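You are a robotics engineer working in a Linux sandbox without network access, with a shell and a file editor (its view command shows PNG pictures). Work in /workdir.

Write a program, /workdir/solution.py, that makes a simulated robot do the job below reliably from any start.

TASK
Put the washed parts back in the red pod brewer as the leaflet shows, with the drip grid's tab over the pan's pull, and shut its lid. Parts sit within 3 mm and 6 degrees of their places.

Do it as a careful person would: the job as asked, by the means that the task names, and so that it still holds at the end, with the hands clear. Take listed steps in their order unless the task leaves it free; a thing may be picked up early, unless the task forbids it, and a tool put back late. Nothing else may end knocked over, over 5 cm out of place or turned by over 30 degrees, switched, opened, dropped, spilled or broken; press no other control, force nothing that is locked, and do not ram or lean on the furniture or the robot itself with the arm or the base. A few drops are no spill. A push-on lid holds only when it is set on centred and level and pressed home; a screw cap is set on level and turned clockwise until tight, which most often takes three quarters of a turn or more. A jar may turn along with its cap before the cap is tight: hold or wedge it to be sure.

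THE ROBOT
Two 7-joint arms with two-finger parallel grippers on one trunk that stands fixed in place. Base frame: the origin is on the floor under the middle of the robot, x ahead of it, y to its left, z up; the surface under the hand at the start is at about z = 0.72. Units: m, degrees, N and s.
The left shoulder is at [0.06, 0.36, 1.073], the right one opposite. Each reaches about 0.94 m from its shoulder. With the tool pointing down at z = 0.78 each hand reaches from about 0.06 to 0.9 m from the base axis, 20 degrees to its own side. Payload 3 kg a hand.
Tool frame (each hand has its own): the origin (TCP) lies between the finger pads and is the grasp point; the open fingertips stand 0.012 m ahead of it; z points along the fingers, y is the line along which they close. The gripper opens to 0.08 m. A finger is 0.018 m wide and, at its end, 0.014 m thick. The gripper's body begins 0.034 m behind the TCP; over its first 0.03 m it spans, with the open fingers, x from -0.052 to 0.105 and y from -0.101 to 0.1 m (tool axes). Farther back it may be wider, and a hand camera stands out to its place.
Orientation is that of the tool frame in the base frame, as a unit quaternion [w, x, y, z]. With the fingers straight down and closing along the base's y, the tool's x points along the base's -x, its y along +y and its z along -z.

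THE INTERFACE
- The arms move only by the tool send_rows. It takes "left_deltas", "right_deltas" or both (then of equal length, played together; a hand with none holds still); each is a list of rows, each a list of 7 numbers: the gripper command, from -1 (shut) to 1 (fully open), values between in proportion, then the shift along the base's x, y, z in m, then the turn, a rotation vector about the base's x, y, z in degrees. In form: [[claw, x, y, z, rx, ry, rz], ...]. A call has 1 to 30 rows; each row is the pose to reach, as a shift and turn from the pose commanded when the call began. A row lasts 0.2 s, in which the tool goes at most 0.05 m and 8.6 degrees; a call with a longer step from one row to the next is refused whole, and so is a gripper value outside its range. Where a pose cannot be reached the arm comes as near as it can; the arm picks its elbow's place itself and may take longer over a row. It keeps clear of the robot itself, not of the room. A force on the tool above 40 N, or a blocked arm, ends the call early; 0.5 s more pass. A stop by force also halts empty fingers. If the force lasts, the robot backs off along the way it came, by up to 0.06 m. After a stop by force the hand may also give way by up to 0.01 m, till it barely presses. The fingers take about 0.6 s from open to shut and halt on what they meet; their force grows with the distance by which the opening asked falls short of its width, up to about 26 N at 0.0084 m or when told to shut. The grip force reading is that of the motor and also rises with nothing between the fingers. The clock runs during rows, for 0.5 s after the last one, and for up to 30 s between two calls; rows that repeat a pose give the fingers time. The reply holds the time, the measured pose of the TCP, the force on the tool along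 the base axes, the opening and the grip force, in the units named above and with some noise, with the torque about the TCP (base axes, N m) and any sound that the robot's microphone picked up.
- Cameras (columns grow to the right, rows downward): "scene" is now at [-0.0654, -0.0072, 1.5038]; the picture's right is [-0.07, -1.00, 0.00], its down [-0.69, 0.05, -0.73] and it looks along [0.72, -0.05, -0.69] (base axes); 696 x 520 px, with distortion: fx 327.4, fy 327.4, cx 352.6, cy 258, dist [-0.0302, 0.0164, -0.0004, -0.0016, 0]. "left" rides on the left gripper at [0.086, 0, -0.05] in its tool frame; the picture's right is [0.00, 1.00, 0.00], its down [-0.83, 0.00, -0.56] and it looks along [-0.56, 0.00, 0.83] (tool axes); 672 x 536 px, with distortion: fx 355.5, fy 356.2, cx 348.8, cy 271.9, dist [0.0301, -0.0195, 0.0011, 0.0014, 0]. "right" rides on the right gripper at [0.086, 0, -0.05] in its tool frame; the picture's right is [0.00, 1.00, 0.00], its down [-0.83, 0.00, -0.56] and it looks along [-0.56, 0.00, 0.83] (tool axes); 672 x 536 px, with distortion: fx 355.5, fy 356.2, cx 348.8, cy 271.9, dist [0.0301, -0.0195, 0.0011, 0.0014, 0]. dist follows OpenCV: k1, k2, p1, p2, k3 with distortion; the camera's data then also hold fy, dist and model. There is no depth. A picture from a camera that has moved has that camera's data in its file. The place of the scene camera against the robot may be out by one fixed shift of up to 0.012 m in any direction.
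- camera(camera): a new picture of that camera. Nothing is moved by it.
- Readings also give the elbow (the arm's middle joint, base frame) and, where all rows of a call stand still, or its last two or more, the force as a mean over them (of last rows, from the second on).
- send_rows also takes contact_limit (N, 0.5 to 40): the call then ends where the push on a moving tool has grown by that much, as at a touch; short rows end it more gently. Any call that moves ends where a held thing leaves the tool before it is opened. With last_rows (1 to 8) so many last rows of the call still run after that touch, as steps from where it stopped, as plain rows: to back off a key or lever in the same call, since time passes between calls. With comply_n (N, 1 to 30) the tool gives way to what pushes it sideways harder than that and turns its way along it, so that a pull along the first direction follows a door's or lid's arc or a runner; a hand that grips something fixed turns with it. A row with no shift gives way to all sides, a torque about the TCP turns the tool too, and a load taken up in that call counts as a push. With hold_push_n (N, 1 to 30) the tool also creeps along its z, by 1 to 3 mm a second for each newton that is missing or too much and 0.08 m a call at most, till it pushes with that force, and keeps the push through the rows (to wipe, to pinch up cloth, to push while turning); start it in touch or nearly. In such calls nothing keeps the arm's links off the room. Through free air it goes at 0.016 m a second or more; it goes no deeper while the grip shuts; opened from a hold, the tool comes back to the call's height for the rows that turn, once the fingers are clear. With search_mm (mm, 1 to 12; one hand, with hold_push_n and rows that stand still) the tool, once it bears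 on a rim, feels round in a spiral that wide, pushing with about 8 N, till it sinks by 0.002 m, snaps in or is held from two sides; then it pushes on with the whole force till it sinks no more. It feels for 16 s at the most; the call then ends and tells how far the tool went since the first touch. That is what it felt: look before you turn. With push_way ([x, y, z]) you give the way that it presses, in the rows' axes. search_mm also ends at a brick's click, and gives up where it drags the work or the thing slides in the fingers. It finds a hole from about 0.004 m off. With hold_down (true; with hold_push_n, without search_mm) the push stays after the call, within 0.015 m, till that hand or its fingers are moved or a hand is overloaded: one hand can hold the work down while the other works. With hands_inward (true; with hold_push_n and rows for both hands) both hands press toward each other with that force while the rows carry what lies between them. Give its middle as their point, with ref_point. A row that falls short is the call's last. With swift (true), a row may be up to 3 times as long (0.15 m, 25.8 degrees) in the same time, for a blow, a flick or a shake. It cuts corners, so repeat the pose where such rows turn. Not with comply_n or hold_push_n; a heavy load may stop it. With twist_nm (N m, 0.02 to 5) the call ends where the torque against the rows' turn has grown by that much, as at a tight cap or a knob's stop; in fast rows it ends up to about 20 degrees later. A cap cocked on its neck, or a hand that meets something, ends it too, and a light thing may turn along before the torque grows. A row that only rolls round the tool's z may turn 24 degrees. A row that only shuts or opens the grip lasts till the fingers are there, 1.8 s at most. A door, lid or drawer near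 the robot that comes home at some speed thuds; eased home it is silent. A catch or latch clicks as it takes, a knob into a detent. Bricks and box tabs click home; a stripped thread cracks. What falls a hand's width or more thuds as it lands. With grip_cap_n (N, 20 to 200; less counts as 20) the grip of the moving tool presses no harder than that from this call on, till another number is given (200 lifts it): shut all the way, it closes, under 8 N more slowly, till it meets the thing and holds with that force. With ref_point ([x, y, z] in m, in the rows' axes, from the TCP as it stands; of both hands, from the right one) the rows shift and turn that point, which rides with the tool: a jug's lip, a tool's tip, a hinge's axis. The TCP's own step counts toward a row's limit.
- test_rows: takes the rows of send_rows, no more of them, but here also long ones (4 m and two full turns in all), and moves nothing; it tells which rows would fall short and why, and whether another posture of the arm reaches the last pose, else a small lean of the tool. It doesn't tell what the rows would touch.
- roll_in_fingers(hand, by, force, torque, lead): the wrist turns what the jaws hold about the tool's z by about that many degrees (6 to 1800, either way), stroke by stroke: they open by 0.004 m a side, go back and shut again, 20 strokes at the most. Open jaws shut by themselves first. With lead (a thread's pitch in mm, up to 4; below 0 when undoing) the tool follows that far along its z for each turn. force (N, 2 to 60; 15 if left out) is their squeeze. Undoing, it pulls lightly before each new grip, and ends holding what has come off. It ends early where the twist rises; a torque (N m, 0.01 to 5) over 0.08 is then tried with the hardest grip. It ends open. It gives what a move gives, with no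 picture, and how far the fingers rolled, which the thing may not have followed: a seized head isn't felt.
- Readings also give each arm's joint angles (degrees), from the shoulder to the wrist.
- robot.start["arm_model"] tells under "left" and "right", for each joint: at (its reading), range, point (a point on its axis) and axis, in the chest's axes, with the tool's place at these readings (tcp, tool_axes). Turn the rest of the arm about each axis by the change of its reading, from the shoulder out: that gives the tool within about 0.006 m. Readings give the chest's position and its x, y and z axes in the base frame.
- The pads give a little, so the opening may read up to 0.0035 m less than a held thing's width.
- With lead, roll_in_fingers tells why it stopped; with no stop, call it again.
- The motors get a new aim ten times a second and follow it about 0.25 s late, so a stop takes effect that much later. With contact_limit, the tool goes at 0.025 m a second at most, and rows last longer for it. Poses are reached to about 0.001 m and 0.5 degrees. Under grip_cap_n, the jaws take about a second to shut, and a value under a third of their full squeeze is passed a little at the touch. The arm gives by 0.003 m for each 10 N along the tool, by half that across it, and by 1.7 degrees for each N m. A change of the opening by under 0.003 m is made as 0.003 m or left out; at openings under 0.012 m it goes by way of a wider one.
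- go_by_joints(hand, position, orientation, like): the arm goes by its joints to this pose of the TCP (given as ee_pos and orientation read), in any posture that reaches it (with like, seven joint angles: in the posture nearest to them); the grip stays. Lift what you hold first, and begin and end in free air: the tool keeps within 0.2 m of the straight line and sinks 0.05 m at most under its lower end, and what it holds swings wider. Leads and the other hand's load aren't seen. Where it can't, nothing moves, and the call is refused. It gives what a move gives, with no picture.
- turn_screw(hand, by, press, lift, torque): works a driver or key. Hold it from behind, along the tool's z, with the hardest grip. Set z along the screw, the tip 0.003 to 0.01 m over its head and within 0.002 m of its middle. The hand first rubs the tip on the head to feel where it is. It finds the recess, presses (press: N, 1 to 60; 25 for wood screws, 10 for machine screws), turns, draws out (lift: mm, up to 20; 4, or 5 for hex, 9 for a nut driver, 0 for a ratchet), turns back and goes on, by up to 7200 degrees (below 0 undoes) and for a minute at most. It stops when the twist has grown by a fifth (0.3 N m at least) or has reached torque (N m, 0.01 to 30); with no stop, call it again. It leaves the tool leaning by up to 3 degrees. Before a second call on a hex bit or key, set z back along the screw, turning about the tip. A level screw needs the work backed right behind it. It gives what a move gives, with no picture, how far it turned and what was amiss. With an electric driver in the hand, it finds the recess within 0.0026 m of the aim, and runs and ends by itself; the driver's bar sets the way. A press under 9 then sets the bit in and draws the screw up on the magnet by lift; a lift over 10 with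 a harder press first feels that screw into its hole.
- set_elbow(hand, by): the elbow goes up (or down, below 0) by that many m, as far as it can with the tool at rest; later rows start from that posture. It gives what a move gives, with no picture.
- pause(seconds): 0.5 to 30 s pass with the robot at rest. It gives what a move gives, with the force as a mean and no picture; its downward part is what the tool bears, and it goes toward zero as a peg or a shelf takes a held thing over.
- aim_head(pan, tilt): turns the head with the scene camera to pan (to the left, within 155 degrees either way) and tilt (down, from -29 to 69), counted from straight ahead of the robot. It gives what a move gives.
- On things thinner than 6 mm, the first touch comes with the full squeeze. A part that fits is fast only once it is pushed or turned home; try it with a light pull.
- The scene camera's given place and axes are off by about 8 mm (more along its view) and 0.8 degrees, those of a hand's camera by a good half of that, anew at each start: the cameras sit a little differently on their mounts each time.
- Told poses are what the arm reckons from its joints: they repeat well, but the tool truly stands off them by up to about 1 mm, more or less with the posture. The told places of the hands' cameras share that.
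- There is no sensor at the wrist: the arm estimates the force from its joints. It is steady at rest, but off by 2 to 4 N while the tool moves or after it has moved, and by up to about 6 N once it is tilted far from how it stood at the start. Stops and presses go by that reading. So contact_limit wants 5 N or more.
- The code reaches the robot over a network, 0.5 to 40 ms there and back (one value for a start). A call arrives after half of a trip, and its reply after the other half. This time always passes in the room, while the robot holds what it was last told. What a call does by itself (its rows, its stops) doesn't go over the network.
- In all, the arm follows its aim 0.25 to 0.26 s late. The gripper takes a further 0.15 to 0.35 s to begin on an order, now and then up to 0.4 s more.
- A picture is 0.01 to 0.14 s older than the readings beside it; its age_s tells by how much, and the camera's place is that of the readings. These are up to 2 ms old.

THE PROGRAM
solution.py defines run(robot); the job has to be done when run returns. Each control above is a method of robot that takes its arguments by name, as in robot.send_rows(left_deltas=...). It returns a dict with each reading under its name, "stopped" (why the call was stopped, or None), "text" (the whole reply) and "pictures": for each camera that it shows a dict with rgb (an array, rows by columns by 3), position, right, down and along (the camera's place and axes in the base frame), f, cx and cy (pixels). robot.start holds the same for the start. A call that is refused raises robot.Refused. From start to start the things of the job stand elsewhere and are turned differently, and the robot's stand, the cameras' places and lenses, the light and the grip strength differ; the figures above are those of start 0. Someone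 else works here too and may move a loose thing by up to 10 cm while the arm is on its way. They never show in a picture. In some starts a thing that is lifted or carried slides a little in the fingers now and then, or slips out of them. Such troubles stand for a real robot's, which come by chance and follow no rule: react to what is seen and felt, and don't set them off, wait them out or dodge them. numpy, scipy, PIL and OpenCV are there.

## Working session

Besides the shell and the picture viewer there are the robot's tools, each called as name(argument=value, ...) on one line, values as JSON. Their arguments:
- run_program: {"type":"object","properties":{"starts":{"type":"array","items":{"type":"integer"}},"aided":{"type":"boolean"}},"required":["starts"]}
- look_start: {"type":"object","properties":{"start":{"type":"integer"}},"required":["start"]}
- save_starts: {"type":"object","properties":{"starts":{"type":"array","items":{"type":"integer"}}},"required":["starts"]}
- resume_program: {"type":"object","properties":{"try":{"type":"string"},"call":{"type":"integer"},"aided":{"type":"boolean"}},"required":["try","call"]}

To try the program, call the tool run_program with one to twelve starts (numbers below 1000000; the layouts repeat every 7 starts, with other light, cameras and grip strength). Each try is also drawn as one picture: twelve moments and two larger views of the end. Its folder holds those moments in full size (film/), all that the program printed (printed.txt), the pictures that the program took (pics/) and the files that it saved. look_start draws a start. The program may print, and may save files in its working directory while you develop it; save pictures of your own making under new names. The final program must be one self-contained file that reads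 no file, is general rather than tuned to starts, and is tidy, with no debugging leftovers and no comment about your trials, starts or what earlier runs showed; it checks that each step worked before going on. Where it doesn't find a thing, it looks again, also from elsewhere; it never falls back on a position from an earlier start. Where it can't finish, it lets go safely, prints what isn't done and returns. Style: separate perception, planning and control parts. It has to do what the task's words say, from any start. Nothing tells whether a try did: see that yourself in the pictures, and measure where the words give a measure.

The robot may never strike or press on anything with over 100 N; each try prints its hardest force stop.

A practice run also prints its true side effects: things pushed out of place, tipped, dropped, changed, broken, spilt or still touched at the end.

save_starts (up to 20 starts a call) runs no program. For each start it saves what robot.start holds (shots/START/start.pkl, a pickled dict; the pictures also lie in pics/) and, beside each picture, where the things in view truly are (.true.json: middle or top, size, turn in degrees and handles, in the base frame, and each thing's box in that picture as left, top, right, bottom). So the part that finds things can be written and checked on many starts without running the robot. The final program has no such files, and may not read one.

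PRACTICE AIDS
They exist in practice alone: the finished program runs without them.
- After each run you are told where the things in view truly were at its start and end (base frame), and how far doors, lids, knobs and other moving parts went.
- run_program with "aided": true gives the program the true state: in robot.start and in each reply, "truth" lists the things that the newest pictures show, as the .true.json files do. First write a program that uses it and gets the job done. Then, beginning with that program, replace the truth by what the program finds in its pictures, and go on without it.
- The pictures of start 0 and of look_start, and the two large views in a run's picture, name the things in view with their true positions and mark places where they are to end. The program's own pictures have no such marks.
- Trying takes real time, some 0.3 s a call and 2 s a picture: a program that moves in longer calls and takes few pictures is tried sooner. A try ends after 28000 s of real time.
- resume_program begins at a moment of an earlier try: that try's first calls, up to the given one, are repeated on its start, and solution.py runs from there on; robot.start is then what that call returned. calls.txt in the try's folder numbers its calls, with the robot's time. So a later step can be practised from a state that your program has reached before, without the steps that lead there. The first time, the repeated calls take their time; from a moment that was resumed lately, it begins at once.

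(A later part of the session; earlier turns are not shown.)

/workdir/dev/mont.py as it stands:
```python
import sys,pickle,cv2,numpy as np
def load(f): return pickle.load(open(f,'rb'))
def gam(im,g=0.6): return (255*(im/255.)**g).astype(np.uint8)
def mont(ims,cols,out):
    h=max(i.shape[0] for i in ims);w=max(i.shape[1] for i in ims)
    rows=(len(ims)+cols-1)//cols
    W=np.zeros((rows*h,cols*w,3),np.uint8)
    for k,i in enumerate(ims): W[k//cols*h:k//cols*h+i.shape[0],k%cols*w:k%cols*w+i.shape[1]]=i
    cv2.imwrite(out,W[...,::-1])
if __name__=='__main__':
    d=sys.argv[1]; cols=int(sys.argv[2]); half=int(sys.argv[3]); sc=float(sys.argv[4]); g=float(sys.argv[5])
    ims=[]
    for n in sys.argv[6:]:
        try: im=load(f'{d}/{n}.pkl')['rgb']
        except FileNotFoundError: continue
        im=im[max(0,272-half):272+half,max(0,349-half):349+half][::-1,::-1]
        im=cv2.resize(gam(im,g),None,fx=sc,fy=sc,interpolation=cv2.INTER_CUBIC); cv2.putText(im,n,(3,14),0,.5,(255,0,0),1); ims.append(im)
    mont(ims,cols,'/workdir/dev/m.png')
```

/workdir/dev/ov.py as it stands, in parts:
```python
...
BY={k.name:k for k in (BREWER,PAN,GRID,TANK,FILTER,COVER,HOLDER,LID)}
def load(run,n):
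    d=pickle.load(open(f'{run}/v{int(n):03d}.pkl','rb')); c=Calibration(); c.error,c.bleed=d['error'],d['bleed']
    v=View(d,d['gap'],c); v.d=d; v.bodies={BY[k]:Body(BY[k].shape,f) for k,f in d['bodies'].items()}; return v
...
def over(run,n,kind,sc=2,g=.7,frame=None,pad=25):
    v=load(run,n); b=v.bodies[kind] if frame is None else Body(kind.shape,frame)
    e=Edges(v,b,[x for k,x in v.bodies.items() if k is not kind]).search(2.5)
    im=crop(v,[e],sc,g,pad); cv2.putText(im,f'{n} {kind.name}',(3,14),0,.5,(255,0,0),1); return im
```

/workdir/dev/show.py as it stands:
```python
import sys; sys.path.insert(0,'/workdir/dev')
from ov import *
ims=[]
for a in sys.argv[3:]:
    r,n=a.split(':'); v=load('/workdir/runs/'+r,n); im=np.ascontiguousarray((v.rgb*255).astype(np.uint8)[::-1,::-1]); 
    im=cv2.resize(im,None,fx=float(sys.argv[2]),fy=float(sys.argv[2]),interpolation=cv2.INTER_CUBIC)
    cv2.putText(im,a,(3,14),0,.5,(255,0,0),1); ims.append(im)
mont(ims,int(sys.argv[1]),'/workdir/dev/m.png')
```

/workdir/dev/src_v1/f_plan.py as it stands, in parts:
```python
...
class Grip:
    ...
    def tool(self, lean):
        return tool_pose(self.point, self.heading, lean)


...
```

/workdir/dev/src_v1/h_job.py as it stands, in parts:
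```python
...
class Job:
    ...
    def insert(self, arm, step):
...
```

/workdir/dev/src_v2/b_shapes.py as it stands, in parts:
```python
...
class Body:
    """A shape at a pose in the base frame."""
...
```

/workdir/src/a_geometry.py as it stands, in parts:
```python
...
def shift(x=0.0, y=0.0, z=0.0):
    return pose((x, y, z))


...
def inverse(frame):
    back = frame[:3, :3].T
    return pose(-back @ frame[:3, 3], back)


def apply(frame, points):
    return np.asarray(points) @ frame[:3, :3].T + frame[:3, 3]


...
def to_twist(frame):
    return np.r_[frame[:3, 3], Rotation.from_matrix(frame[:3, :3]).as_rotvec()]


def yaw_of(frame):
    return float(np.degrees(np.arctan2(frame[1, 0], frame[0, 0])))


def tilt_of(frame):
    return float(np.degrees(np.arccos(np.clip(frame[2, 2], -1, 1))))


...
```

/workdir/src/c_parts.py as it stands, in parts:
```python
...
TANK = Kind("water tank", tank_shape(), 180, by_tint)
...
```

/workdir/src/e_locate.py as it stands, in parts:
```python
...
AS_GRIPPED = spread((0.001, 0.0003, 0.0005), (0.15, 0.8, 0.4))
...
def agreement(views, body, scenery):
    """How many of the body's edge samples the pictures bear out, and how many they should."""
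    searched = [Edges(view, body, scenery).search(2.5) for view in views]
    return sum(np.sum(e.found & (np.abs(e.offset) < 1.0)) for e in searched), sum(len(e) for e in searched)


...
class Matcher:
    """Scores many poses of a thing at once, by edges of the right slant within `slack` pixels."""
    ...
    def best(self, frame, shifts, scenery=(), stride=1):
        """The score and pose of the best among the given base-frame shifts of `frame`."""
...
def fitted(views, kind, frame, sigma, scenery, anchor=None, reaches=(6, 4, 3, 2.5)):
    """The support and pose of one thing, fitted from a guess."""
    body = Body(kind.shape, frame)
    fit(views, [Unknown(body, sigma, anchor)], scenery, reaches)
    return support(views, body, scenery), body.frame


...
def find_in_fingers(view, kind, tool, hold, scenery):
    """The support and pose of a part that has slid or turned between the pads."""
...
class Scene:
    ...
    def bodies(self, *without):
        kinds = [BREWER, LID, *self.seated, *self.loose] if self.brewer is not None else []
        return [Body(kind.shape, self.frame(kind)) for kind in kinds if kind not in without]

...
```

```bash
cd /workdir && cat dev/core.py dev/t1.py dev/t2.py; python3 -c "
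import json,glob
f=sorted(glob.glob('shots/123456/pics/*.true.json'))[0]
print(json.dumps(json.load(open(f)))[:3000])"; nproc; free -g
```

```text
import sys,glob,pickle,json,os,time
sys.path.insert(0,'/workdir/dev')
for f in sorted(glob.glob('/workdir/src/[a-y]_*.py')): exec(compile(open(f).read(),f,'exec'))
from mont import mont,gam
KINDS={'red pod brewer':BREWER,'pod holder':HOLDER,'slim water tank':TANK,'water filter':FILTER,'tank cover':COVER,'black drip pan':PAN,'drip grid':GRID}
OFF={BREWER:(0,.036),PAN:(.0125,0)}
F=np.array([1e3]*3+[57.296]*3)
def true_frames(things):
    things=things["things"] if isinstance(things,dict) else things
    return {KINDS[t['name']]:flat(*t['centre'][:2],t['foot_top_z'][0],t['yaw']+90)@shift(*OFF.get(KINDS[t['name']],(0,0))) for t in things if t['name'] in KINDS}
def draw(view,edges,sc=2,g=.7,h=260):
    im=cv2.resize(gam((view.rgb*255).astype(np.uint8),g),None,fx=sc,fy=sc,interpolation=cv2.INTER_CUBIC)
    for e in edges:
        for i,p in enumerate(e.pixel):
            q=(p+.5)*sc-.5; ok=e.found[i] and abs(e.offset[i])<1
            cv2.circle(im,tuple(np.round(q*8).astype(int)),10,(0,255,0) if ok else ((255,255,0) if e.found[i] else (255,0,255)),-1,cv2.LINE_AA,3)
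    if h:
        P=np.vstack([e.pixel for e in edges]); c=(P.min(0)+P.max(0))/2*sc
        c=np.clip(c,h,np.array(im.shape[1::-1])-h).astype(int); im=im[c[1]-h:c[1]+h,c[0]-h:c[0]+h]
    return np.ascontiguousarray(im[::-1,::-1])
import sys; sys.path.insert(0,'/workdir/dev')
from ov import *
def scene_of(v):
    S=Scene(); S.table=v.d['table']; S.brewer=v.bodies[BREWER].frame
    for k,b in v.bodies.items():
        if k in (BREWER,LID): continue
        if k.name in v.d['seated']: S.seated[k]=inverse(S.brewer)@b.frame
        else: S.loose[k]=b.frame
    return S
if __name__=='__main__':
    print(forearm_of('right',tool_pose((.887,-.227,.795),-2,30))[0],forearm_of('left',tool_pose((.887,.227,.795),-2,30))[0])
    S=scene_of(load('/workdir/runs/017_start4',46))
    sp=Space('right',.06,S.bodies(COVER),S.table)
    for lean in (18,21,24,27,30):
        t=tool_pose((.9131,-.2287,.748),-2,lean); print(lean,[round(sp.clearance(backed(t,d)),4) for d in (0,.03,.055,.08)])
    r=plan_transfer(STEP_OF[COVER],S); print(r and (r.kind.name,r.side,r.grip.width,heading_of(r.side,r.tool),180-tilt_of(r.tool),r.stop))
    for run,n in (('017_start3',54),('017_start5',61),('014_start0',6)):
        S=scene_of(load('/workdir/runs/'+run,n))
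        for st in STEPS:
            later=[x.kind for x in STEPS[STEPS.index(st):]]
            sp=Space(st.side,st.grips[0].opening,S.bodies(*later),S.table)
            t=S.place(st)@st.grips[0].tool; c,r=forearm_of(st.side,t)
            print(run,st.kind.name,round(sp.clearance(t),4),round(min(np.min(o.distance(c)-r) for o in sp.obstacles),3))
    v=load('/workdir/runs/017_start5',53); S=scene_of(v); fr=S.loose.pop(HOLDER); g=STEP_OF[HOLDER].grips[0]
    sp=Space('left',.05,S.bodies(),S.table,Body(HOLDER.shape,inverse(g.tool)))
    t=fr@g.tool; print([round(sp.clearance(shift(z=z)@t),4) for z in np.arange(.02,.3,.02)],sp.clearance(S.place(STEP_OF[HOLDER],(0,0,.069))@g.tool))
import sys; sys.path.insert(0,'/workdir/dev')
from t1 import *
import time
def show(r): return r and (r.kind.name,r.side,r.grip.width,r.grip.skew,round(heading_of(r.side,r.tool)),round(180-tilt_of(r.tool)),None if r.stop is None else (r.stop[:3,3].round(3),round(yaw_of(r.stop))))
S=scene_of(load('/workdir/runs/017_start4',46)); t=time.time()
print(show(plan_transfer(STEP_OF[COVER],S)),time.time()-t)
for n in range(7):
    T=true_frames(json.load(open(glob.glob(f'/workdir/shots/{n}/pics/*scene.true.json')[0])))
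    for f in glob.glob(f'/workdir/shots/{n}/pics/*.true.json'): T.update(true_frames(json.load(open(f))))
    S=Scene(); S.brewer=T.pop(BREWER); S.loose=T; print('layout',n)
    for st in STEPS:
        for i in range(4):
            t=time.time(); r=plan_transfer(st,S); print('  ',show(r),'%.1f'%(time.time()-t))
            if r is None or r.stop is None: break
            S.loose[r.kind]=r.stop
        del S.loose[st.kind]; S.seated[st.kind]=inverse(S.brewer)@S.place(st)
{"time_s": 0.0, "things": [{"name": "red pod brewer", "centre": [0.714, -0.038, 0.833], "size": [0.184, 0.21, 0.226], "yaw": -78.0, "tilt": 0, "foot_top_z": [0.72, 0.946], "box": [53, 23, 304, 301]}, {"name": "pod holder", "centre": [0.733, 0.121, 0.752], "size": [0.051, 0.051, 0.064], "yaw": -91.0, "tilt": 0, "foot_top_z": [0.72, 0.784], "box": [315, 138, 360, 195]}, {"name": "slim water tank", "centre": [0.835, -0.437, 0.8], "size": [0.054, 0.104, 0.16], "yaw": -80.0, "tilt": 0, "foot_top_z": [0.72, 0.88]}, {"name": "water filter", "centre": [0.717, -0.214, 0.793], "size": [0.032, 0.032, 0.146], "yaw": -69.0, "tilt": 0, "foot_top_z": [0.72, 0.866], "box": [-7, 133, 82, 190]}, {"name": "tank cover", "centre": [0.915, -0.229, 0.733], "size": [0.056, 0.106, 0.027], "yaw": -3.0, "tilt": 0, "foot_top_z": [0.72, 0.747]}, {"name": "black drip pan", "centre": [0.679, 0.223, 0.733], "size": [0.095, 0.135, 0.026], "yaw": -91.0, "tilt": 0, "foot_top_z": [0.72, 0.746], "box": [380, 43, 477, 175]}, {"name": "drip grid", "centre": [0.84, 0.257, 0.73], "size": [0.087, 0.102, 0.02], "yaw": -65.0, "tilt": 0, "foot_top_z": [0.72, 0.74], "box": [393, 189, 474, 270]}, {"name": "red pod brewer lid", "centre": [0.736, 0.004, 0.992], "handles": [[0.751, 0.007, 1.042]], "moves": "turns", "axis": [-0.21, 0.98, 0.0], "pivot":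 [0.723, 0.001, 0.939], "now": 105.0, "shut_open": [0.0, 105.0], "box": [32, 212, 226, 384]}]}
2
               total        used        free      shared  buff/cache   available
Mem:               3           0           3           0           0           3
Swap:              0           0           0
```

```bash
cd /workdir && python3 -c "
import json,glob
for d in sorted(glob.glob('shots/*')):
    z=set()
    for f in glob.glob(d+'/pics/*.true.json'):
        for t in json.load(open(f))['things']:
            if 'foot_top_z' in t: z.add(t['foot_top_z'][0])
    print(d,z,end='; ')
"; echo; for r in runs/018_*; do echo $r; grep -E 'Setback|left the' $r/printed.txt | sed 's/^.*<<stop/<<stop/' | cut -c1-220; done
```

```text
shots/0 {0.72}; shots/1 {0.72}; shots/10 {0.72}; shots/11 {0.72}; shots/12 {0.72}; shots/123456 {0.72}; shots/13 {0.72}; shots/14 {0.72}; shots/15 {0.72}; shots/16 {0.72}; shots/17 {0.72}; shots/18 {0.72}; shots/19 {0.72}; shots/2 {0.72}; shots/234567 {0.72}; shots/3 {0.72}; shots/345678 {0.72}; shots/4 {0.72}; shots/456789 {0.72}; shots/5 {0.72}; shots/500001 {0.72}; shots/6 {0.72}; shots/612345 {0.72}; shots/7 {0.72}; shots/700002 {0.72}; shots/8 {0.72}; shots/834567 {0.72}; shots/9 {0.72}; shots/900003 {0.72}; shots/987654 {0.72}; 
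runs/018_start10
Setback: the drip grid has been moved.
Setback: the drip grid has been moved.
<<stop 216.8 stopped in row 5 (right hand): the held thing left the tool; the commanded pose is now the measured one at [0.664, -0.326, 0.94] >>
Setback: the water filter slipped out of the fingers.
<<stop 242.7 stopped in row 8 (right hand): the held thing left the tool; the commanded pose is now the measured one at [0.663, -0.326, 1.028] >>
Setback: the water filter slipped out of the fingers.
runs/018_start11
runs/018_start12
runs/018_start13
Setback: the fingers met something at the water tank.
runs/018_start14
runs/018_start15
Setback: the pictures of the brewer do not agree.
<<stop 106.2 stopped in row 4 (left hand): the held thing left the tool; the commanded pose is now the measured one at [0.63, 0.226, 0.758] >>
Setback: the drip pan slipped out of the fingers.
Setback: the water tank does not go in.
Setback: the left arm fell short.
Setback: the left arm fell short.
Setback: the left arm fell short.
Setback: the left arm fell short.
Setback: the left arm fell short.
Setback: the left arm fell short.
Setback: the left arm fell short.
Setback: the left arm fell short.
Setback: the left arm fell short.
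runs/018_start2
Setback: the pictures of the brewer do not agree.
Setback: the fingers met something at the drip pan.
runs/018_start4
runs/018_start6
runs/018_start7
<<stop 356.8 stopped in row 10 (left hand): the held thing left the tool; the commanded pose is now the measured one at [0.706, 0.12, 0.971] >>
Setback: the pod holder slipped out of the fingers.
runs/018_start8
Setback: the water tank is no longer where it was.
Setback: the water tank is no longer where it was.
Setback: the water tank is no longer where it was.
Setback: the water tank is no longer where it was.
Setback: the water tank is no longer where it was.
Setback: the water tank is no longer where it was.
Setback: the water tank is no longer where it was.
Setback: the water tank is no longer where it was.
Setback: the water tank is no longer where it was.
runs/018_start9
<<stop 81.3 stopped in row 10 (left hand): the held thing left the tool; the commanded pose is now the measured one at [0.626, 0.256, 0.796] >>
Setback: the pod holder slipped out of the fingers.
Setback: the fingers met something at the drip pan.
<<stop 150.8 stopped in row 7 (left hand): the held thing left the tool; the commanded pose is now the measured one at [0.728, 0.242, 0.772] >>
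Setback: the drip grid slipped out of the fingers.
```

```bash
cd /workdir && python3 dev/show.py 2 1 018_start9:60 018_start9:61 018_start9:62 018_start9:63 && cp dev/m.png dev/m1.png && python3 dev/show.py 2 1 018_start10:45 018_start10:46 018_start10:47 018_start10:48 && cp dev/m.png dev/m2.png
```

```text
(no output)
```

View /workdir/dev/m1.png

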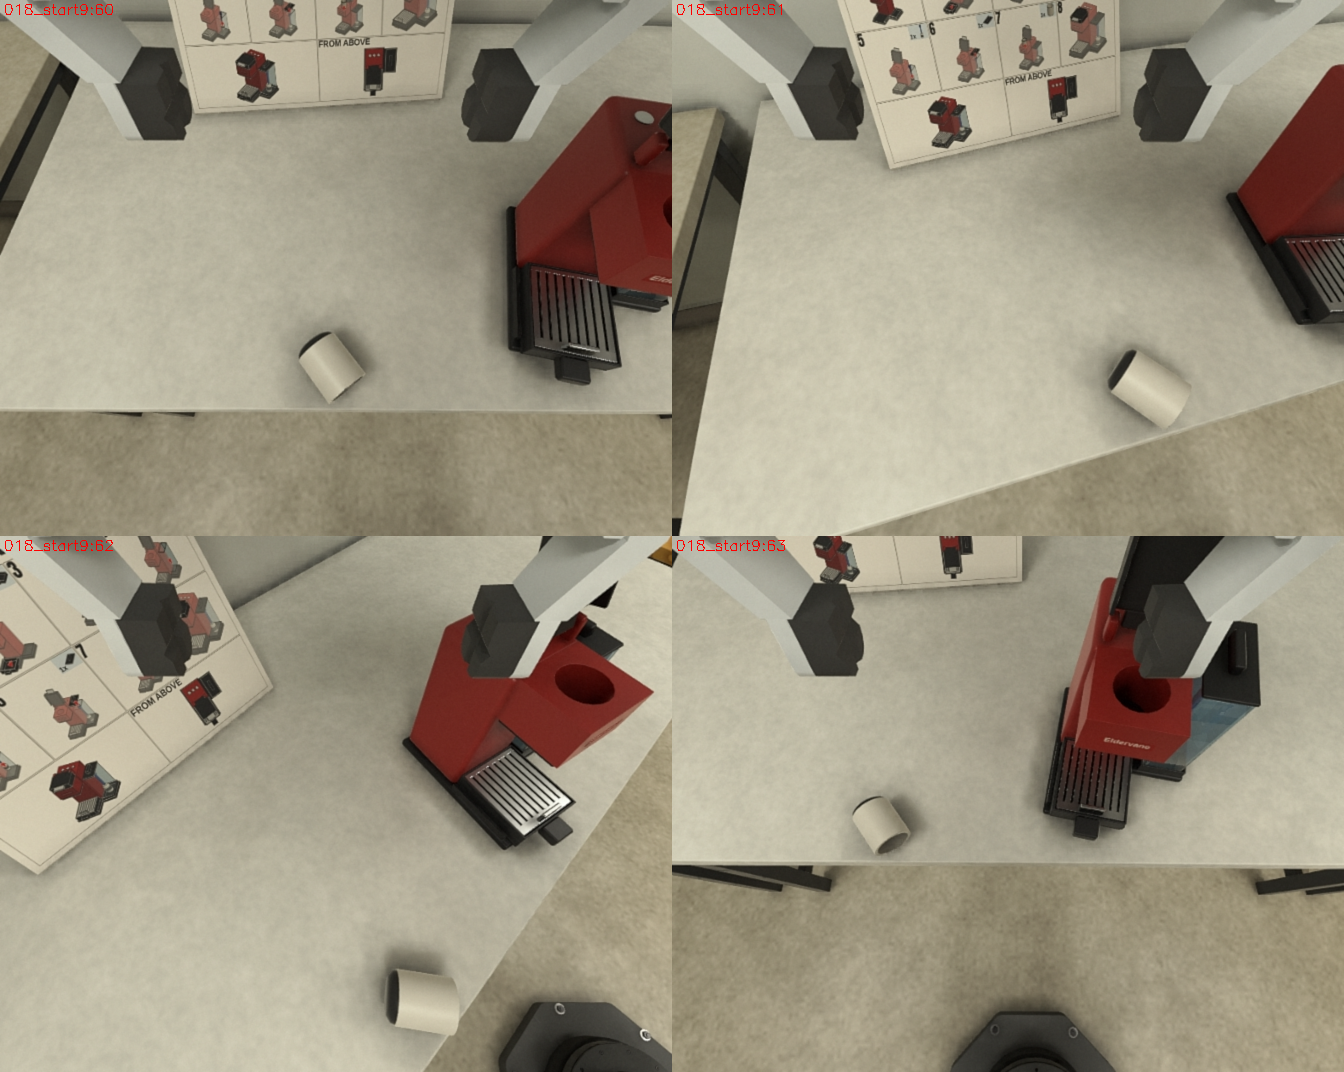

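View /workdir/dev/m2.png

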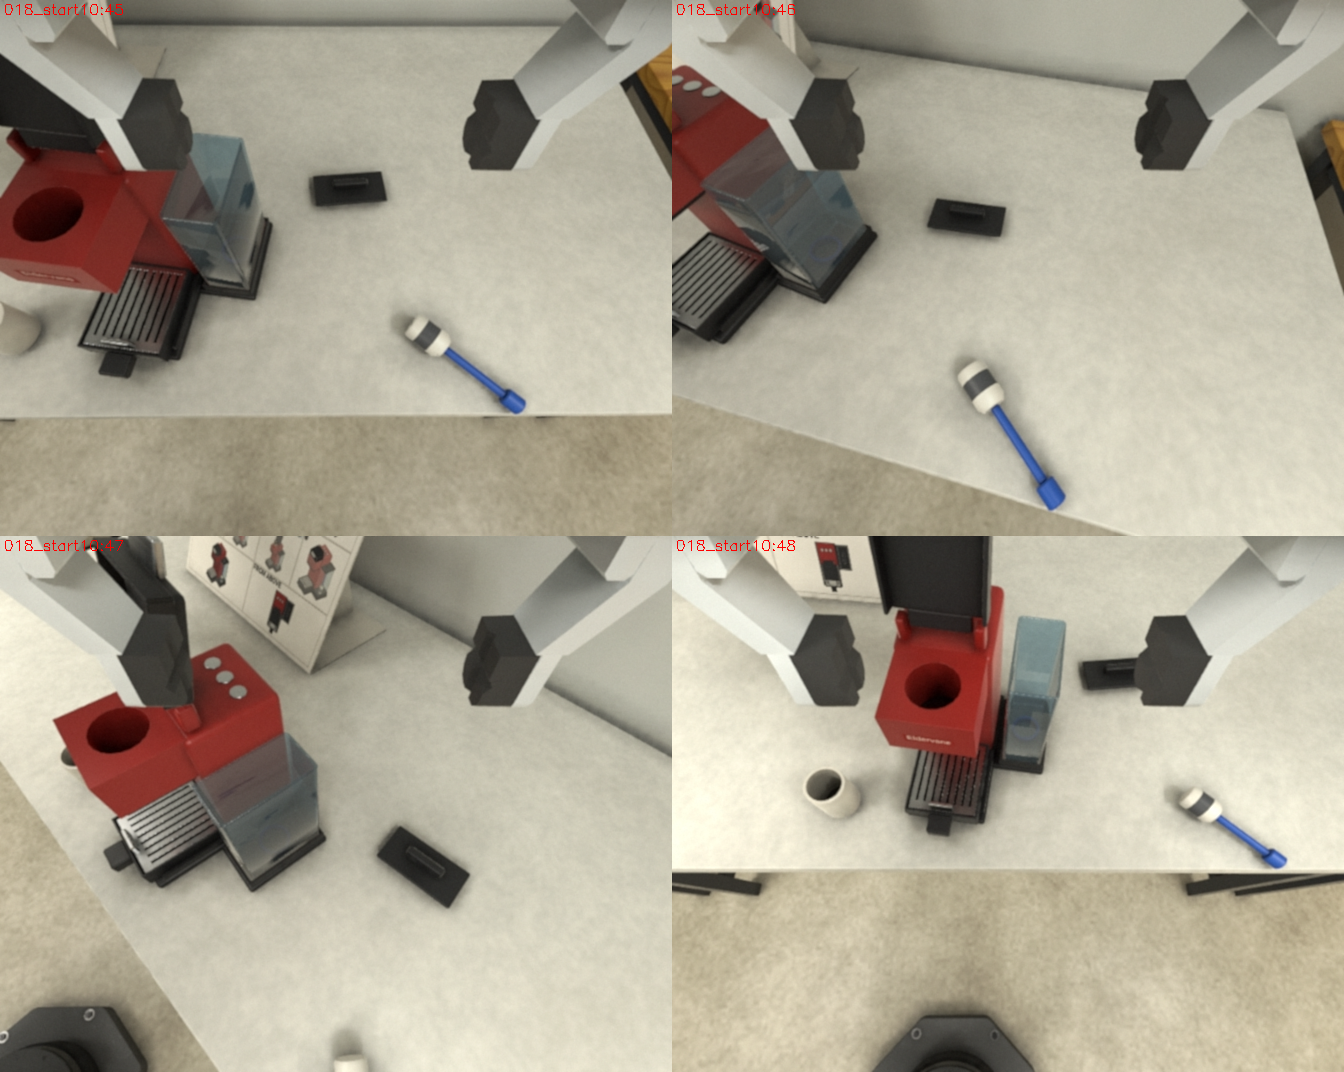

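```bash
cd /workdir && cat > dev/t6.py <<'E'
import sys; sys.path.insert(0,'/workdir/dev')
from t1 import *
def err(v,kind,f):
    t=[t for n,t in v.d['truth'].items() if n.endswith(kind.name)]
    return np.round((apply(f,kind.middle)-t[0]['centre'])*1e3,1) if t else None
for run in sys.argv[1:]:
    prev=None; cnt=0
    for f in sorted(glob.glob(run+'/v*.pkl')):
        n=int(f[-7:-4]); v=load(run,n); name=v.d['load']
        if not name: prev=None; continue
        kind=BY[name]
        if prev!=name: gr=inverse(v.tool)@v.bodies[kind].frame; cnt=0
        prev=name; cnt+=1
        if cnt>5: continue
        sc=[b for k,b in v.bodies.items() if k is not kind]
        q,fr=fitted([v],kind,v.tool@gr,AS_GRIPPED,sc,v.tool); t=time.process_time()
        q2,fr2=find_in_fingers(v,kind,v.tool,gr,sc); t=time.process_time()-t
        print(run[-8:],n,name[:12].ljust(12),'%.2f'%q,err(v,kind,fr),'| %.2f'%q2,err(v,kind,fr2),(to_twist(inverse(v.tool)@fr2@inverse(fr)@v.tool)*F).round(1)[[0,2,4]],'%.1fs'%t,flush=True)
E
(python3 dev/t6.py runs/018_start{15,2,4,6,7} > /tmp/a.txt &  python3 dev/t6.py runs/018_start{9,10,11,12,13,14} > /tmp/b.txt; wait); cat /tmp/a.txt /tmp/b.txt | awk '{print}' | cut -c1-130 | head -170
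```

```text
_start15 39 water tank   0.69 [-0.2  0.6  8.8] | 0.70 [-0.7 -0.2 12.9] [ 0.5 -4.4  0.2] 0.5s
_start15 40 water tank   0.69 [0.4 0.5 9.2] | 0.69 [ 0.2  0.2 10.9] [-0.1 -1.8  0.1] 0.4s
_start15 41 water tank   0.72 [-0.8  0.7  8.8] | 0.75 [-0.7  0.8  8.7] [-0.3  0.2 -0. ] 0.4s
_start15 42 water tank   0.66 [0.2 1.2 9.6] | 0.67 [-0.1  0.4 13.9] [ 0.4 -4.6  0.2] 0.4s
_start15 43 water tank   0.72 [ 0.3 -0.1  8.7] | 0.74 [0.4 0.1 8.6] [-0.3  0.3 -0.1] 0.4s
_start15 85 water tank   0.62 [ 0.2  0.7 -4.6] | 0.90 [-0.3  0.2 -0.9] [-1.3 -4.3  0.7] 0.5s
_start15 88 water tank   0.85 [-0.5  0.3 -0.2] | 0.88 [-0.5  0.3 -0.2] [ 0.2 -0.  -0.1] 0.4s
_start15 89 water tank   0.88 [-0.5  0.3  0.5] | 0.88 [-0.5  0.2  0.5] [ 0.1 -0.1 -0. ] 0.4s
_start15 90 water tank   0.86 [ 0.4  1.  -0. ] | 0.88 [ 0.4  1.1 -0.1] [-0.2  0.2 -0.1] 0.4s
_start15 94 water filter 0.87 [-0.   1.  -0.3] | 0.90 [-0.1  0.4  0.2] [ 0.8 -0.8 -0.4] 0.9s
_start15 95 water filter 0.89 [ 0.1  1.1 -0. ] | 0.90 [-0.   0.5  0.4] [ 0.9 -0.7 -0.4] 0.9s
_start15 96 water filter 0.97 [-0.2  1.7 -0.1] | 1.00 [-0.2  1.9  0. ] [ 0.9 -0.4 -1. ] 0.8s
_start15 97 water filter 0.00 [ 0.6  1.4 -0.3] | 0.11 [ -0.8 -11.   -3.4] [-3.8  6.8 15.8] 0.6s
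_start15 101 tank cover   0.81 [ 0.5  1.1 -0.8] | 0.81 [ 0.5  1.1 -0.8] [ 0.  -0.  -0.2] 0.5s
_start15 102 tank cover   0.75 [ 0.4  1.4 -0.4] | 0.75 [ 0.4  1.4 -0.3] [ 0.  -0.1 -0.2] 0.5s
_start15 103 tank cover   0.76 [ 0.4  0.7 -0.7] | 0.76 [ 0.3  0.7 -0.7] [ 0.  -0.  -0.1] 0.5s
_start15 104 tank cover   0.78 [0.5 1.  0.2] | 0.78 [0.6 1.  0.3] [ 0.  -0.1 -0.1] 0.5s
_start15 108 pod holder   0.82 [-0.8  0.8  0.6] | 0.82 [-0.8  0.8  0.6] [-0.  0. -0.] 0.7s
_start15 109 pod holder   0.75 [-0.4  0.7  1.1] | 0.75 [-0.4  0.7  1.1] [-0.  0. -0.] 0.6s
_start15 110 pod holder   0.51 [-1.   0.9  0.3] | 0.40 [-1.7  0.7  0.9] [ 0.7 -0.8 -0.6] 0.5s
8_start2 18 pod holder   1.00 [-0.  -0.2  0.1] | 1.00 [-0.1 -0.1  0.1] [ 0.1 -0.   0. ] 0.5s
8_start2 44 water tank   0.82 [ 0.7  1.  -0.2] | 0.86 [ 0.8  1.  -1.2] [ 0.4  0.9 -0.3] 0.4s
8_start2 45 water tank   0.81 [0.5 0.9 0.3] | 0.90 [ 0.5  0.9 -0.8] [ 0.5  0.9 -0.3] 0.4s
8_start2 46 water tank   0.78 [ 0.8 -0.1  0.3] | 0.80 [ 0.7 -0.2  0.2] [ 0.3 -0.  -0. ] 0.4s
8_start2 50 water filter 0.89 [0.9 0.3 0.8] | 0.90 [ 0.8 -0.   0.9] [ 0.5 -0.2 -0.2] 0.8s
8_start2 51 water filter 0.89 [1.  1.1 0.5] | 0.90 [0.9 0.8 0.6] [ 0.6 -0.3 -0.3] 0.8s
8_start2 52 water filter 0.97 [1.1 1.5 0.8] | 1.00 [1.2 2.  0.8] [ 1.3 -0.4 -1.7] 0.7s
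8_start2 53 water filter 0.00 [ 0.8  1.1 -0.4] | 0.10 [ -2.6 -12.1 -10.9] [9.  8.9 6.2] 0.7s
8_start2 57 tank cover   0.91 [ 1.   0.4 -0.9] | 0.91 [ 1.   0.5 -0.9] [-0.   0.1  0.1] 0.5s
8_start2 60 tank cover   0.88 [ 1.  1. -0.] | 0.91 [ 0.9  1.  -0. ] [-0.  -0.  -0.1] 0.5s
8_start2 61 tank cover   0.71 [1.1 0.5 0.2] | 0.73 [1.1 0.5 0.3] [-0.  -0.  -0.1] 0.5s
8_start2 62 tank cover   0.75 [1.1 0.2 0.5] | 0.75 [1.1 0.2 0.5] [-0. -0. -0.] 0.5s
8_start2 66 pod holder   0.91 [-0.2  0.1  0.3] | 0.91 [-0.2  0.1  0.3] [-0. -0.  0.] 0.6s
8_start2 67 pod holder   0.90 [-0.1  0.  -0. ] | 0.90 [-0.1  0.  -0. ] [-0. -0.  0.] 0.7s
8_start2 68 pod holder   0.87 [-0.1  0.2 -0. ] | 0.78 [ 0.1  0.1 -0.3] [-0.4  0.4  0.4] 0.5s
8_start4 31 water tank   0.88 [-0.4  0.6  0.6] | 0.93 [-0.5  0.3  0.6] [ 0.5 -0.3 -0.2] 0.4s
8_start4 32 water tank   0.90 [-0.3  0.8  0.3] | 0.92 [-0.3  0.5  0.3] [ 0.6 -0.3 -0.2] 0.4s
8_start4 33 water tank   0.88 [-0.5  0.5  0.5] | 0.89 [-0.5  0.3  0.6] [ 0.4 -0.2 -0.1] 0.4s
8_start4 37 water filter 0.89 [-1.   1.   0.1] | 0.90 [-0.9  0.5  0.5] [ 0.9 -0.6 -0.4] 0.8s
8_start4 38 water filter 0.89 [-0.8  1.   0.6] | 0.90 [-0.8  0.6  0.9] [ 0.8 -0.5 -0.4] 0.8s
8_start4 39 water filter 0.85 [-1.1  0.8 -0.4] | 0.87 [-1.   0.7  0.2] [ 0.9 -0.9 -0.8] 0.7s
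8_start4 40 water filter 0.00 [-0.3  0.8 -0.4] | 0.16 [ 1.6 -9.  -6.1] [-5.6 10.  15.9] 0.7s
8_start4 44 tank cover   0.85 [0.4 0.4 0.2] | 0.85 [0.3 0.4 0.2] [ 0.1 -0.1 -0. ] 0.4s
8_start4 47 tank cover   0.40 [-0.4  1.3  3.2] | 0.70 [-0.2  0.9 -0.5] [1.5 3.4 0.2] 0.5s
8_start4 48 tank cover   0.40 [-0.2  1.7  2.9] | 0.64 [ 0.   0.6 -0.5] [1.8 3.  1. ] 0.5s
8_start4 49 tank cover   0.30 [-0.6  0.8  3.6] | 0.73 [-0.7  0.5  0.4] [1.1 3.  0.6] 0.5s
8_start4 53 pod holder   0.91 [-0.6 -0.5 -0.3] | 0.91 [-0.6 -0.5 -0.3] [-0. -0.  0.] 0.7s
8_start4 54 pod holder   0.88 [-1.  -0.4 -0.3] | 0.88 [-1.  -0.4 -0.3] [-0. -0.  0.] 0.6s
8_start4 55 pod holder   0.63 [-0.8 -0.8 -0.4] | 0.63 [-1.2 -0.8 -0.3] [ 0.3 -0.2  0.1] 0.5s
8_start6 32 water tank   0.78 [ 0.5 -0.2 -0.2] | 0.78 [ 0.7 -0.2 -1.4] [ 0.7  1.  -0.4] 0.4s
8_start6 33 water tank   0.72 [ 0.8 -0.1 -0.2] | 0.83 [ 0.9 -0.1 -1.5] [ 0.9  1.1 -0.5] 0.4s
8_start6 34 water tank   0.75 [ 0.2 -0.2  0.4] | 0.73 [ 0.2  0.  -0.2] [-0.5  0.6  0.3] 0.3s
8_start6 38 water filter 0.87 [0.6 0.5 0.2] | 0.88 [0.7 0.  0.7] [ 0.8 -0.7 -0.4] 0.8s
8_start6 39 water filter 0.89 [0.1 0.1 0.8] | 0.89 [ 0.3 -0.3  1. ] [ 0.8 -0.5 -0.4] 0.8s
8_start6 40 water filter 0.86 [0.3 0.6 0.8] | 0.87 [0.4 0.1 1.2] [ 0.7 -0.6 -0.3] 0.8s
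8_start6 41 water filter 0.88 [0.5 0.2 0.7] | 0.87 [ 0.7 -0.3  0.9] [ 0.8 -0.5 -0.4] 0.8s
8_start6 42 water filter 0.93 [0.2 0.1 0.6] | 0.97 [ 0.8 -1.9 -1.1] [-2.7  2.8  4.7] 0.7s
8_start6 47 tank cover   0.63 [ 0.3 -0.2  0.6] | 0.65 [ 2.6 -5.9  0.3] [ 3.3 -0.8 11.2] 0.5s
8_start6 48 tank cover   0.72 [0.8 0.2 0.6] | 0.69 [0.9 0.1 0.7] [ 0.1 -0.2 -0.4] 0.5s
8_start6 49 tank cover   0.55 [1.  0.7 0.8] | 0.71 [ 3.6 -6.5  0.8] [ 4.2 -1.4 12.9] 0.5s
8_start6 50 tank cover   0.56 [ 1.1 -0.6 -0.2] | 0.74 [ 1.2  0.3 -0.6] [-0.6  0.6 -0.1] 0.4s
8_start6 54 pod holder   0.87 [-0.3  0.4 -0.5] | 0.87 [-0.2  0.4 -0.5] [-0.  0.  0.] 0.6s
8_start6 55 pod holder   0.86 [-0.7  0.7 -0.7] | 0.87 [-0.7  0.7 -0.7] [-0.  0.  0.] 0.6s
8_start6 56 pod holder   0.85 [-0.3  0.1 -0.5] | 0.89 [-0.1  0.2 -0.6] [-0.2  0.1 -0. ] 0.5s
8_start7 38 water tank   0.83 [-1.1 -0.  -0. ] | 0.83 [-1.1  0.   0. ] [-0.1 -0.1  0.1] 0.4s
8_start7 39 water tank   0.87 [-0.8  0.3 -0.6] | 0.88 [-0.8  0.3 -0.5] [-0.1 -0.1  0.1] 0.4s
8_start7 40 water tank   0.79 [-0.7  0.3 -0.2] | 0.77 [-0.7  0.2 -0.2] [ 0.2 -0.2  0. ] 0.4s
8_start7 44 water filter 0.87 [-0.8  0.9 -0.4] | 0.88 [-0.7  0.6 -0.2] [ 0.4 -0.3 -0.2] 0.8s
8_start7 45 water filter 0.87 [-0.4  0.4  0.3] | 0.88 [-0.3  0.2  0.4] [ 0.4 -0.2 -0.2] 0.8s
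8_start7 46 water filter 0.96 [-0.7  0.3  0.1] | 0.98 [-0.7  0.4  0.2] [ 0.7 -0.3 -0.8] 0.7s
8_start7 47 water filter 0.00 [-1.6 -0.2 -0.6] | 0.10 [  3.3 -18.3  -0.3] [ 6.2 -0.7 11. ] 0.7s
8_start7 51 tank cover   0.63 [-0.8 -0.3 -0.5] | 0.73 [-0.6  0.5 -0.8] [-0.4  0.4 -0.8] 0.5s
8_start7 52 tank cover   0.60 [-1.5 -0.1 -0.1] | 0.65 [ 1.4 -9.5  0.4] [ 5.1 -1.9 17.7] 0.5s
8_start7 53 tank cover   0.64 [-0.7 -0.6 -0.6] | 0.66 [-0.7  0.1 -0.9] [-0.5  0.4 -0.2] 0.5s
8_start9 39 water tank   0.84 [-0.6 -1.   1. ] | 0.84 [-0.6 -0.9  1. ] [-0.3  0.   0.1] 0.5s
8_start9 40 water tank   0.89 [-1.  -1.3  0.6] | 0.89 [-1.  -1.3  0.6] [-0.3  0.   0.1] 0.4s
8_start9 41 water tank   0.82 [-0.2 -1.3  0.5] | 0.84 [-0.1 -1.1  5.4] [-1.8 -4.5  0.1] 0.4s
8_start9 45 water filter 0.89 [-0.7 -1.5  1.2] | 0.89 [-0.7 -1.9  1.4] [ 0.7 -0.4 -0.3] 0.9s
8_start9 46 water filter 0.89 [-0.7 -0.4  0.6] | 0.90 [-0.7 -0.6  0.7] [ 0.4 -0.2 -0.2] 0.9s
8_start9 47 water filter 0.93 [-0.1  0.   0.1] | 0.97 [0.1 2.3 0. ] [-0.1  0.2 -1.9] 0.8s
8_start9 48 water filter 0.00 [ 0.2 -2.2 -0.2] | 0.13 [ -2.  -17.7   4.7] [-0.6 -2.9 13.6] 0.7s
8_start9 52 tank cover   0.91 [ 0.4 -1.4 -0.5] | 0.91 [ 0.5 -1.4 -0. ] [ 0.1 -0.4 -0.8] 0.5s
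8_start9 55 tank cover   0.85 [ 0.2 -0.8  0.3] | 0.87 [ 0.2 -0.7  0.3] [-0.1  0.1 -0.1] 0.5s
8_start9 56 tank cover   0.69 [-0.7 -1.2  0.7] | 0.69 [-0.7 -1.1  0.7] [-0.1  0.1 -0. ] 0.5s
8_start9 57 tank cover   0.72 [-0.  -1.2  0.4] | 0.73 [ 0.  -1.1  0.4] [-0.1  0.1  0. ] 0.5s
8_start9 58 tank cover   0.71 [-0.2 -1.3  0.6] | 0.73 [-0.1 -1.   0.6] [-0.2  0.1 -0.3] 0.4s
_start10 34 water tank   0.75 [ 1.  -0.1  0.2] | 0.74 [ 1.1 -0.2  0.3] [ 0.1 -0.2 -0. ] 0.4s
_start10 35 water tank   0.74 [ 0.3 -0.1  0.6] | 0.76 [ 0.4 -0.1  0.7] [ 0.  -0.2  0. ] 0.4s
_start10 36 water tank   0.71 [ 0.4 -0.1  0.3] | 0.67 [ 0.3 -0.3  0.4] [ 0.4 -0.3  0.1] 0.4s
_start11 35 water tank   0.77 [-0.3  1.   0.4] | 0.80 [-0.2  1.1  0.5] [-0.1 -0.1  0. ] 0.4s
_start11 36 water tank   0.80 [0.7 0.9 0.9] | 0.81 [0.7 0.9 0.9] [ 0.  -0.1  0. ] 0.4s
_start11 37 water tank   0.80 [0.3 1.3 0.4] | 0.74 [0.2 1.3 0.3] [-0.1  0.1 -0.2] 0.4s
_start11 41 water filter 0.89 [0.5 1.4 0.4] | 0.89 [0.7 0.7 0.7] [ 1.3 -0.7 -0.6] 0.8s
_start11 42 water filter 0.89 [0.4 1.9 0.5] | 0.90 [0.5 1.3 0.8] [ 1.2 -0.6 -0.6] 0.8s
_start11 43 water filter 0.86 [ 0.7  1.2 -0.4] | 0.98 [0.8 0.9 0.7] [ 1.7 -1.6 -1.4] 0.7s
_start11 44 water filter 0.00 [-0.8  1.5  0.2] | 0.17 [  1.8 -11.2  -0.3] [ 6.  -0.6  6. ] 0.7s
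_start11 48 tank cover   0.14 [7.4 0.5 0.3] | 0.56 [ 6.9  0.5 -7.3] [3.6 7.  7.4] 0.4s
_start11 51 tank cover   0.61 [ 0.3  0.9 -0.1] | 0.73 [ 0.5  1.4 -0.2] [-0.3  0.2 -0.7] 0.5s
_start11 52 tank cover   0.62 [0.1 0.6 0.7] | 0.64 [0.2 1.1 0.5] [-0.3  0.3 -0.2] 0.5s
_start11 53 tank cover   0.66 [0.3 1.2 0.7] | 0.73 [0.3 1.3 0.5] [-0.1  0.2  0.4] 0.5s
_start11 57 pod holder   0.90 [-0.5  0.   0.7] | 0.91 [-0.5 -0.   0.7] [ 0. -0.  0.] 0.7s
_start11 58 pod holder   0.89 [-0.6 -0.8  0.1] | 0.90 [-0.7 -0.8  0.1] [ 0. -0.  0.] 0.7s
_start11 59 pod holder   0.79 [-1.  -0.7  0.1] | 0.80 [-1.2 -0.7  0.2] [ 0.1 -0.1  0. ] 0.6s
_start12 34 water tank   0.80 [-0.9 -0.2 -1.4] | 0.82 [-0.9  0.  -2.3] [-0.   0.9 -0.1] 0.4s
_start12 35 water tank   0.88 [-1.2 -0.4 -1.4] | 0.86 [-1.2 -0.2 -2.3] [ 0.1  0.9 -0.1] 0.4s
_start12 36 water tank   0.76 [-0.6 -0.5 -1.4] | 0.76 [-0.6 -0.3 -1.6] [-0.3  0.3  0.1] 0.4s
_start12 40 water filter 0.86 [-0.9  0.2 -2.1] | 0.87 [-0.7 -0.2 -1.8] [ 0.7 -0.5 -0.3] 0.9s
_start12 41 water filter 0.88 [-0.1  0.5 -1.9] | 0.88 [ 0.   0.2 -1.7] [ 0.7 -0.4 -0.3] 0.9s
_start12 42 water filter 0.90 [-1.   0.9 -1.5] | 0.95 [-1.2  1.3 -1.4] [ 0.7 -0.2 -1. ] 0.8s
_start12 43 water filter 0.00 [-0.4 -0.  -2.2] | 0.07 [  5.2 -19.    6.5] [ 5.3 -9.2 10.7] 0.7s
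_start12 47 tank cover   0.72 [-0.6  0.1 -1.9] | 0.74 [-0.6  0.  -1.8] [ 0.1 -0.1 -0.1] 0.5s
_start12 48 tank cover   0.68 [-0.2  1.  -1.9] | 0.75 [-5.7 19.1 -9.8] [ -9.2  13.  -24.6] 0.5s
_start12 49 tank cover   0.67 [-1.2  1.  -1.7] | 0.72 [-1.2  1.  -1.7] [ 0.  -0.1 -0.2] 0.5s
_start12 50 tank cover   0.75 [-0.7  0.9 -1.4] | 0.75 [-0.7  0.9 -1.4] [ 0.  -0.  -0.1] 0.4s
_start12 54 pod holder   0.89 [-0.4 -0.7 -0.7] | 0.87 [-0.4 -0.7 -0.7] [-0.  0. -0.] 0.6s
_start12 55 pod holder   0.86 [-0.4 -0.4 -0.7] | 0.85 [-0.4 -0.4 -0.7] [-0.  0. -0.] 0.6s
_start12 56 pod holder   0.79 [-0.9 -1.  -0.3] | 0.83 [-0.3 -0.9 -0.4] [-0.5  0.2 -0.1] 0.5s
_start13 33 water tank   0.78 [-1.1  2.  -0.7] | 0.82 [-1.   2.1 -1.8] [ 0.6  0.9 -0.3] 0.4s
_start13 34 water tank   0.73 [-1.3  2.2 -0.5] | 0.80 [-1.2  2.4 -1.6] [ 0.5  0.9 -0.3] 0.4s
_start13 35 water tank   0.77 [-0.9  1.7 -0.5] | 0.77 [-0.9  1.7 -0.5] [-0.  -0.1 -0.1] 0.4s
_start13 39 water filter 0.86 [-1.4  2.1 -0.4] | 0.87 [-1.3  1.6 -0.1] [ 0.7 -0.6 -0.3] 0.9s
_start13 40 water filter 0.87 [-1.5  1.9 -0.6] | 0.87 [-1.4  1.4 -0.2] [ 0.8 -0.6 -0.4] 0.8s
_start13 41 water filter 0.92 [-1.1  2.1 -0. ] | 0.95 [-1.1  2.   0.1] [ 0.8 -0.3 -0.6] 0.7s
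_start13 42 water filter 0.00 [-1.4  2.1 -0.9] | 0.09 [  4.4 -15.3   3.5] [ 4.7 -4.5 11.1] 0.6s
_start13 46 tank cover   0.61 [-1.   2.5 -0.8] | 0.63 [-5.2 14.3 -1.5] [ -3.7   5.1 -29.9] 0.5s
_start13 47 tank cover   0.64 [-1.   2.  -0.2] | 0.69 [-1.   2.1 -0.3] [-0.1  0.1  0. ] 0.4s
_start13 48 tank cover   0.74 [-1.3  1.1  0. ] | 0.74 [-1.4  1.1  0.1] [ 0.  -0.1 -0.1] 0.4s
_start13 52 pod holder   0.84 [-1.3  0.1 -0.6] | 0.86 [-1.3  0.2 -0.6] [-0. -0.  0.] 0.6s
_start13 53 pod holder   0.80 [-1.4  0.6 -0.6] | 0.82 [-1.4  0.7 -0.5] [-0. -0.  0.] 0.6s
_start13 54 pod holder   0.78 [-1.6  0.5 -1. ] | 0.81 [ 0.2  0.7 -1.9] [-1.9  1.5  0.9] 0.5s
_start14 34 water tank   0.85 [-0.7 -1.  -0.2] | 0.85 [-0.6 -0.9 -1. ] [ 0.2  0.7 -0.2] 0.4s
_start14 35 water tank   0.86 [-0.9 -1.4  0.2] | 0.83 [-0.8 -1.2 -1.1] [ 0.5  1.1 -0.3] 0.4s
_start14 36 water tank   0.85 [-0.3 -0.9  0.6] | 0.85 [-0.3 -0.9  0.6] [-0.  -0.1  0. ] 0.4s
_start14 40 water filter 0.90 [-0.5 -1.2  0.4] | 0.90 [-0.5 -1.5  0.5] [ 0.5 -0.3 -0.2] 0.8s
_start14 41 water filter 0.90 [-1.5 -1.5  0.2] | 0.90 [-1.4 -1.7  0.3] [ 0.4 -0.2 -0.2] 0.8s
_start14 42 water filter 0.98 [-1.6 -1.7  0.5] | 1.00 [-1.6 -1.2  0.5] [ 0.3 -0.1 -0.6] 0.7s
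_start14 43 water filter 0.00 [-1.8 -2.2 -0. ] | 0.11 [  4.1 -24.    8.5] [  9.2 -10.3   9.6] 0.6s
_start14 47 tank cover   0.42 [ 0.2 -4.   6.5] | 0.75 [-0.5 -1.6  0.2] [-0.7  6.8  0.9] 0.4s
_start14 48 tank cover   0.43 [-0.2 -4.   5.8] | 0.57 [ 1.4 -9.7 -0.6] [ 2.8  7.  20.7] 0.5s
_start14 49 tank cover   0.27 [-0.  -4.1  6.5] | 0.47 [ 0.2 -4.8 -1.4] [-2.8 11.5 27.2] 0.4s
_start14 53 pod holder   0.86 [-1.   0.7 -0.7] | 0.88 [-1.1  0.8 -0.7] [ 0.1 -0.1 -0. ] 0.6s
_start14 54 pod holder   0.70 [-1.1  0.2 -0.7] | 0.83 [-1.2  0.4 -0.4] [-0.7 -0.2  1.5] 0.6s
_start14 55 pod holder   0.42 [ 0.5  0.1 -1.6] | 0.56 [-6.7 -1.6  0.3] [ 6.  -3.6  1.5] 0.5s
```

```bash
cd /workdir && cat > /tmp/t.py <<'E'
import sys; sys.path.insert(0,'/workdir/dev')
from t1 import *
run='/workdir/runs/018_start15'
v=load(run,40); f=v.bodies[TANK].frame
sc=[b for k,b in v.bodies.items() if k is not TANK]
for dz in range(-4,15):
    g=shift(z=-dz*1e-3)@f
    print(dz,agreement([v],Body(TANK.shape,g),sc),'%.2f'%fitted([v],TANK,g,AS_GRIPPED,sc,v.tool)[0], '%.2f'%Matcher(v,TANK,2).best(g,np.zeros((1,3)),sc)[0])
print(v.d['truth'].keys(),[t for n,t in v.d['truth'].items() if n.endswith('water tank')],yaw_of(f),tilt_of(f))
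mont([over(run,40,TANK,2,1,pad=400),over(run,40,TANK,2,1,shift(z=-.009)@f,pad=400)],2,'/workdir/dev/m.png')
E
python3 /tmp/t.py
```

```text
-4 (np.int64(52), 89) 0.70 0.00
-3 (np.int64(54), 91) 0.71 0.00
-2 (np.int64(52), 91) 0.69 0.00
-1 (np.int64(62), 91) 0.67 0.00
0 (np.int64(63), 91) 0.69 0.00
1 (np.int64(51), 93) 0.65 0.00
2 (np.int64(50), 93) 0.67 0.00
3 (np.int64(51), 93) 0.67 0.00
4 (np.int64(56), 93) 0.60 0.00
5 (np.int64(55), 93) 0.60 0.00
6 (np.int64(51), 94) 0.66 0.00
7 (np.int64(51), 95) 0.72 0.00
8 (np.int64(53), 95) 0.90 0.00
9 (np.int64(59), 83) 0.91 0.00
10 (np.int64(53), 73) 0.89 0.00
11 (np.int64(53), 74) 0.73 0.00
12 (np.int64(55), 74) 0.76 0.00
13 (np.int64(54), 74) 0.74 0.00
14 (np.int64(54), 75) 0.73 0.00
dict_keys(['red pod brewer', 'pod holder', 'slim water tank', 'water filter', 'tank cover', 'black drip pan', 'drip grid', 'red pod brewer lid']) [{'name': 'slim water tank', 'centre': [0.694, -0.103, 0.821], 'size': [0.054, 0.104, 0.16], 'yaw': -95.0, 'tilt': 0, 'foot_top_z': [0.741, 0.901]}] -4.93855997580007 0.0
```

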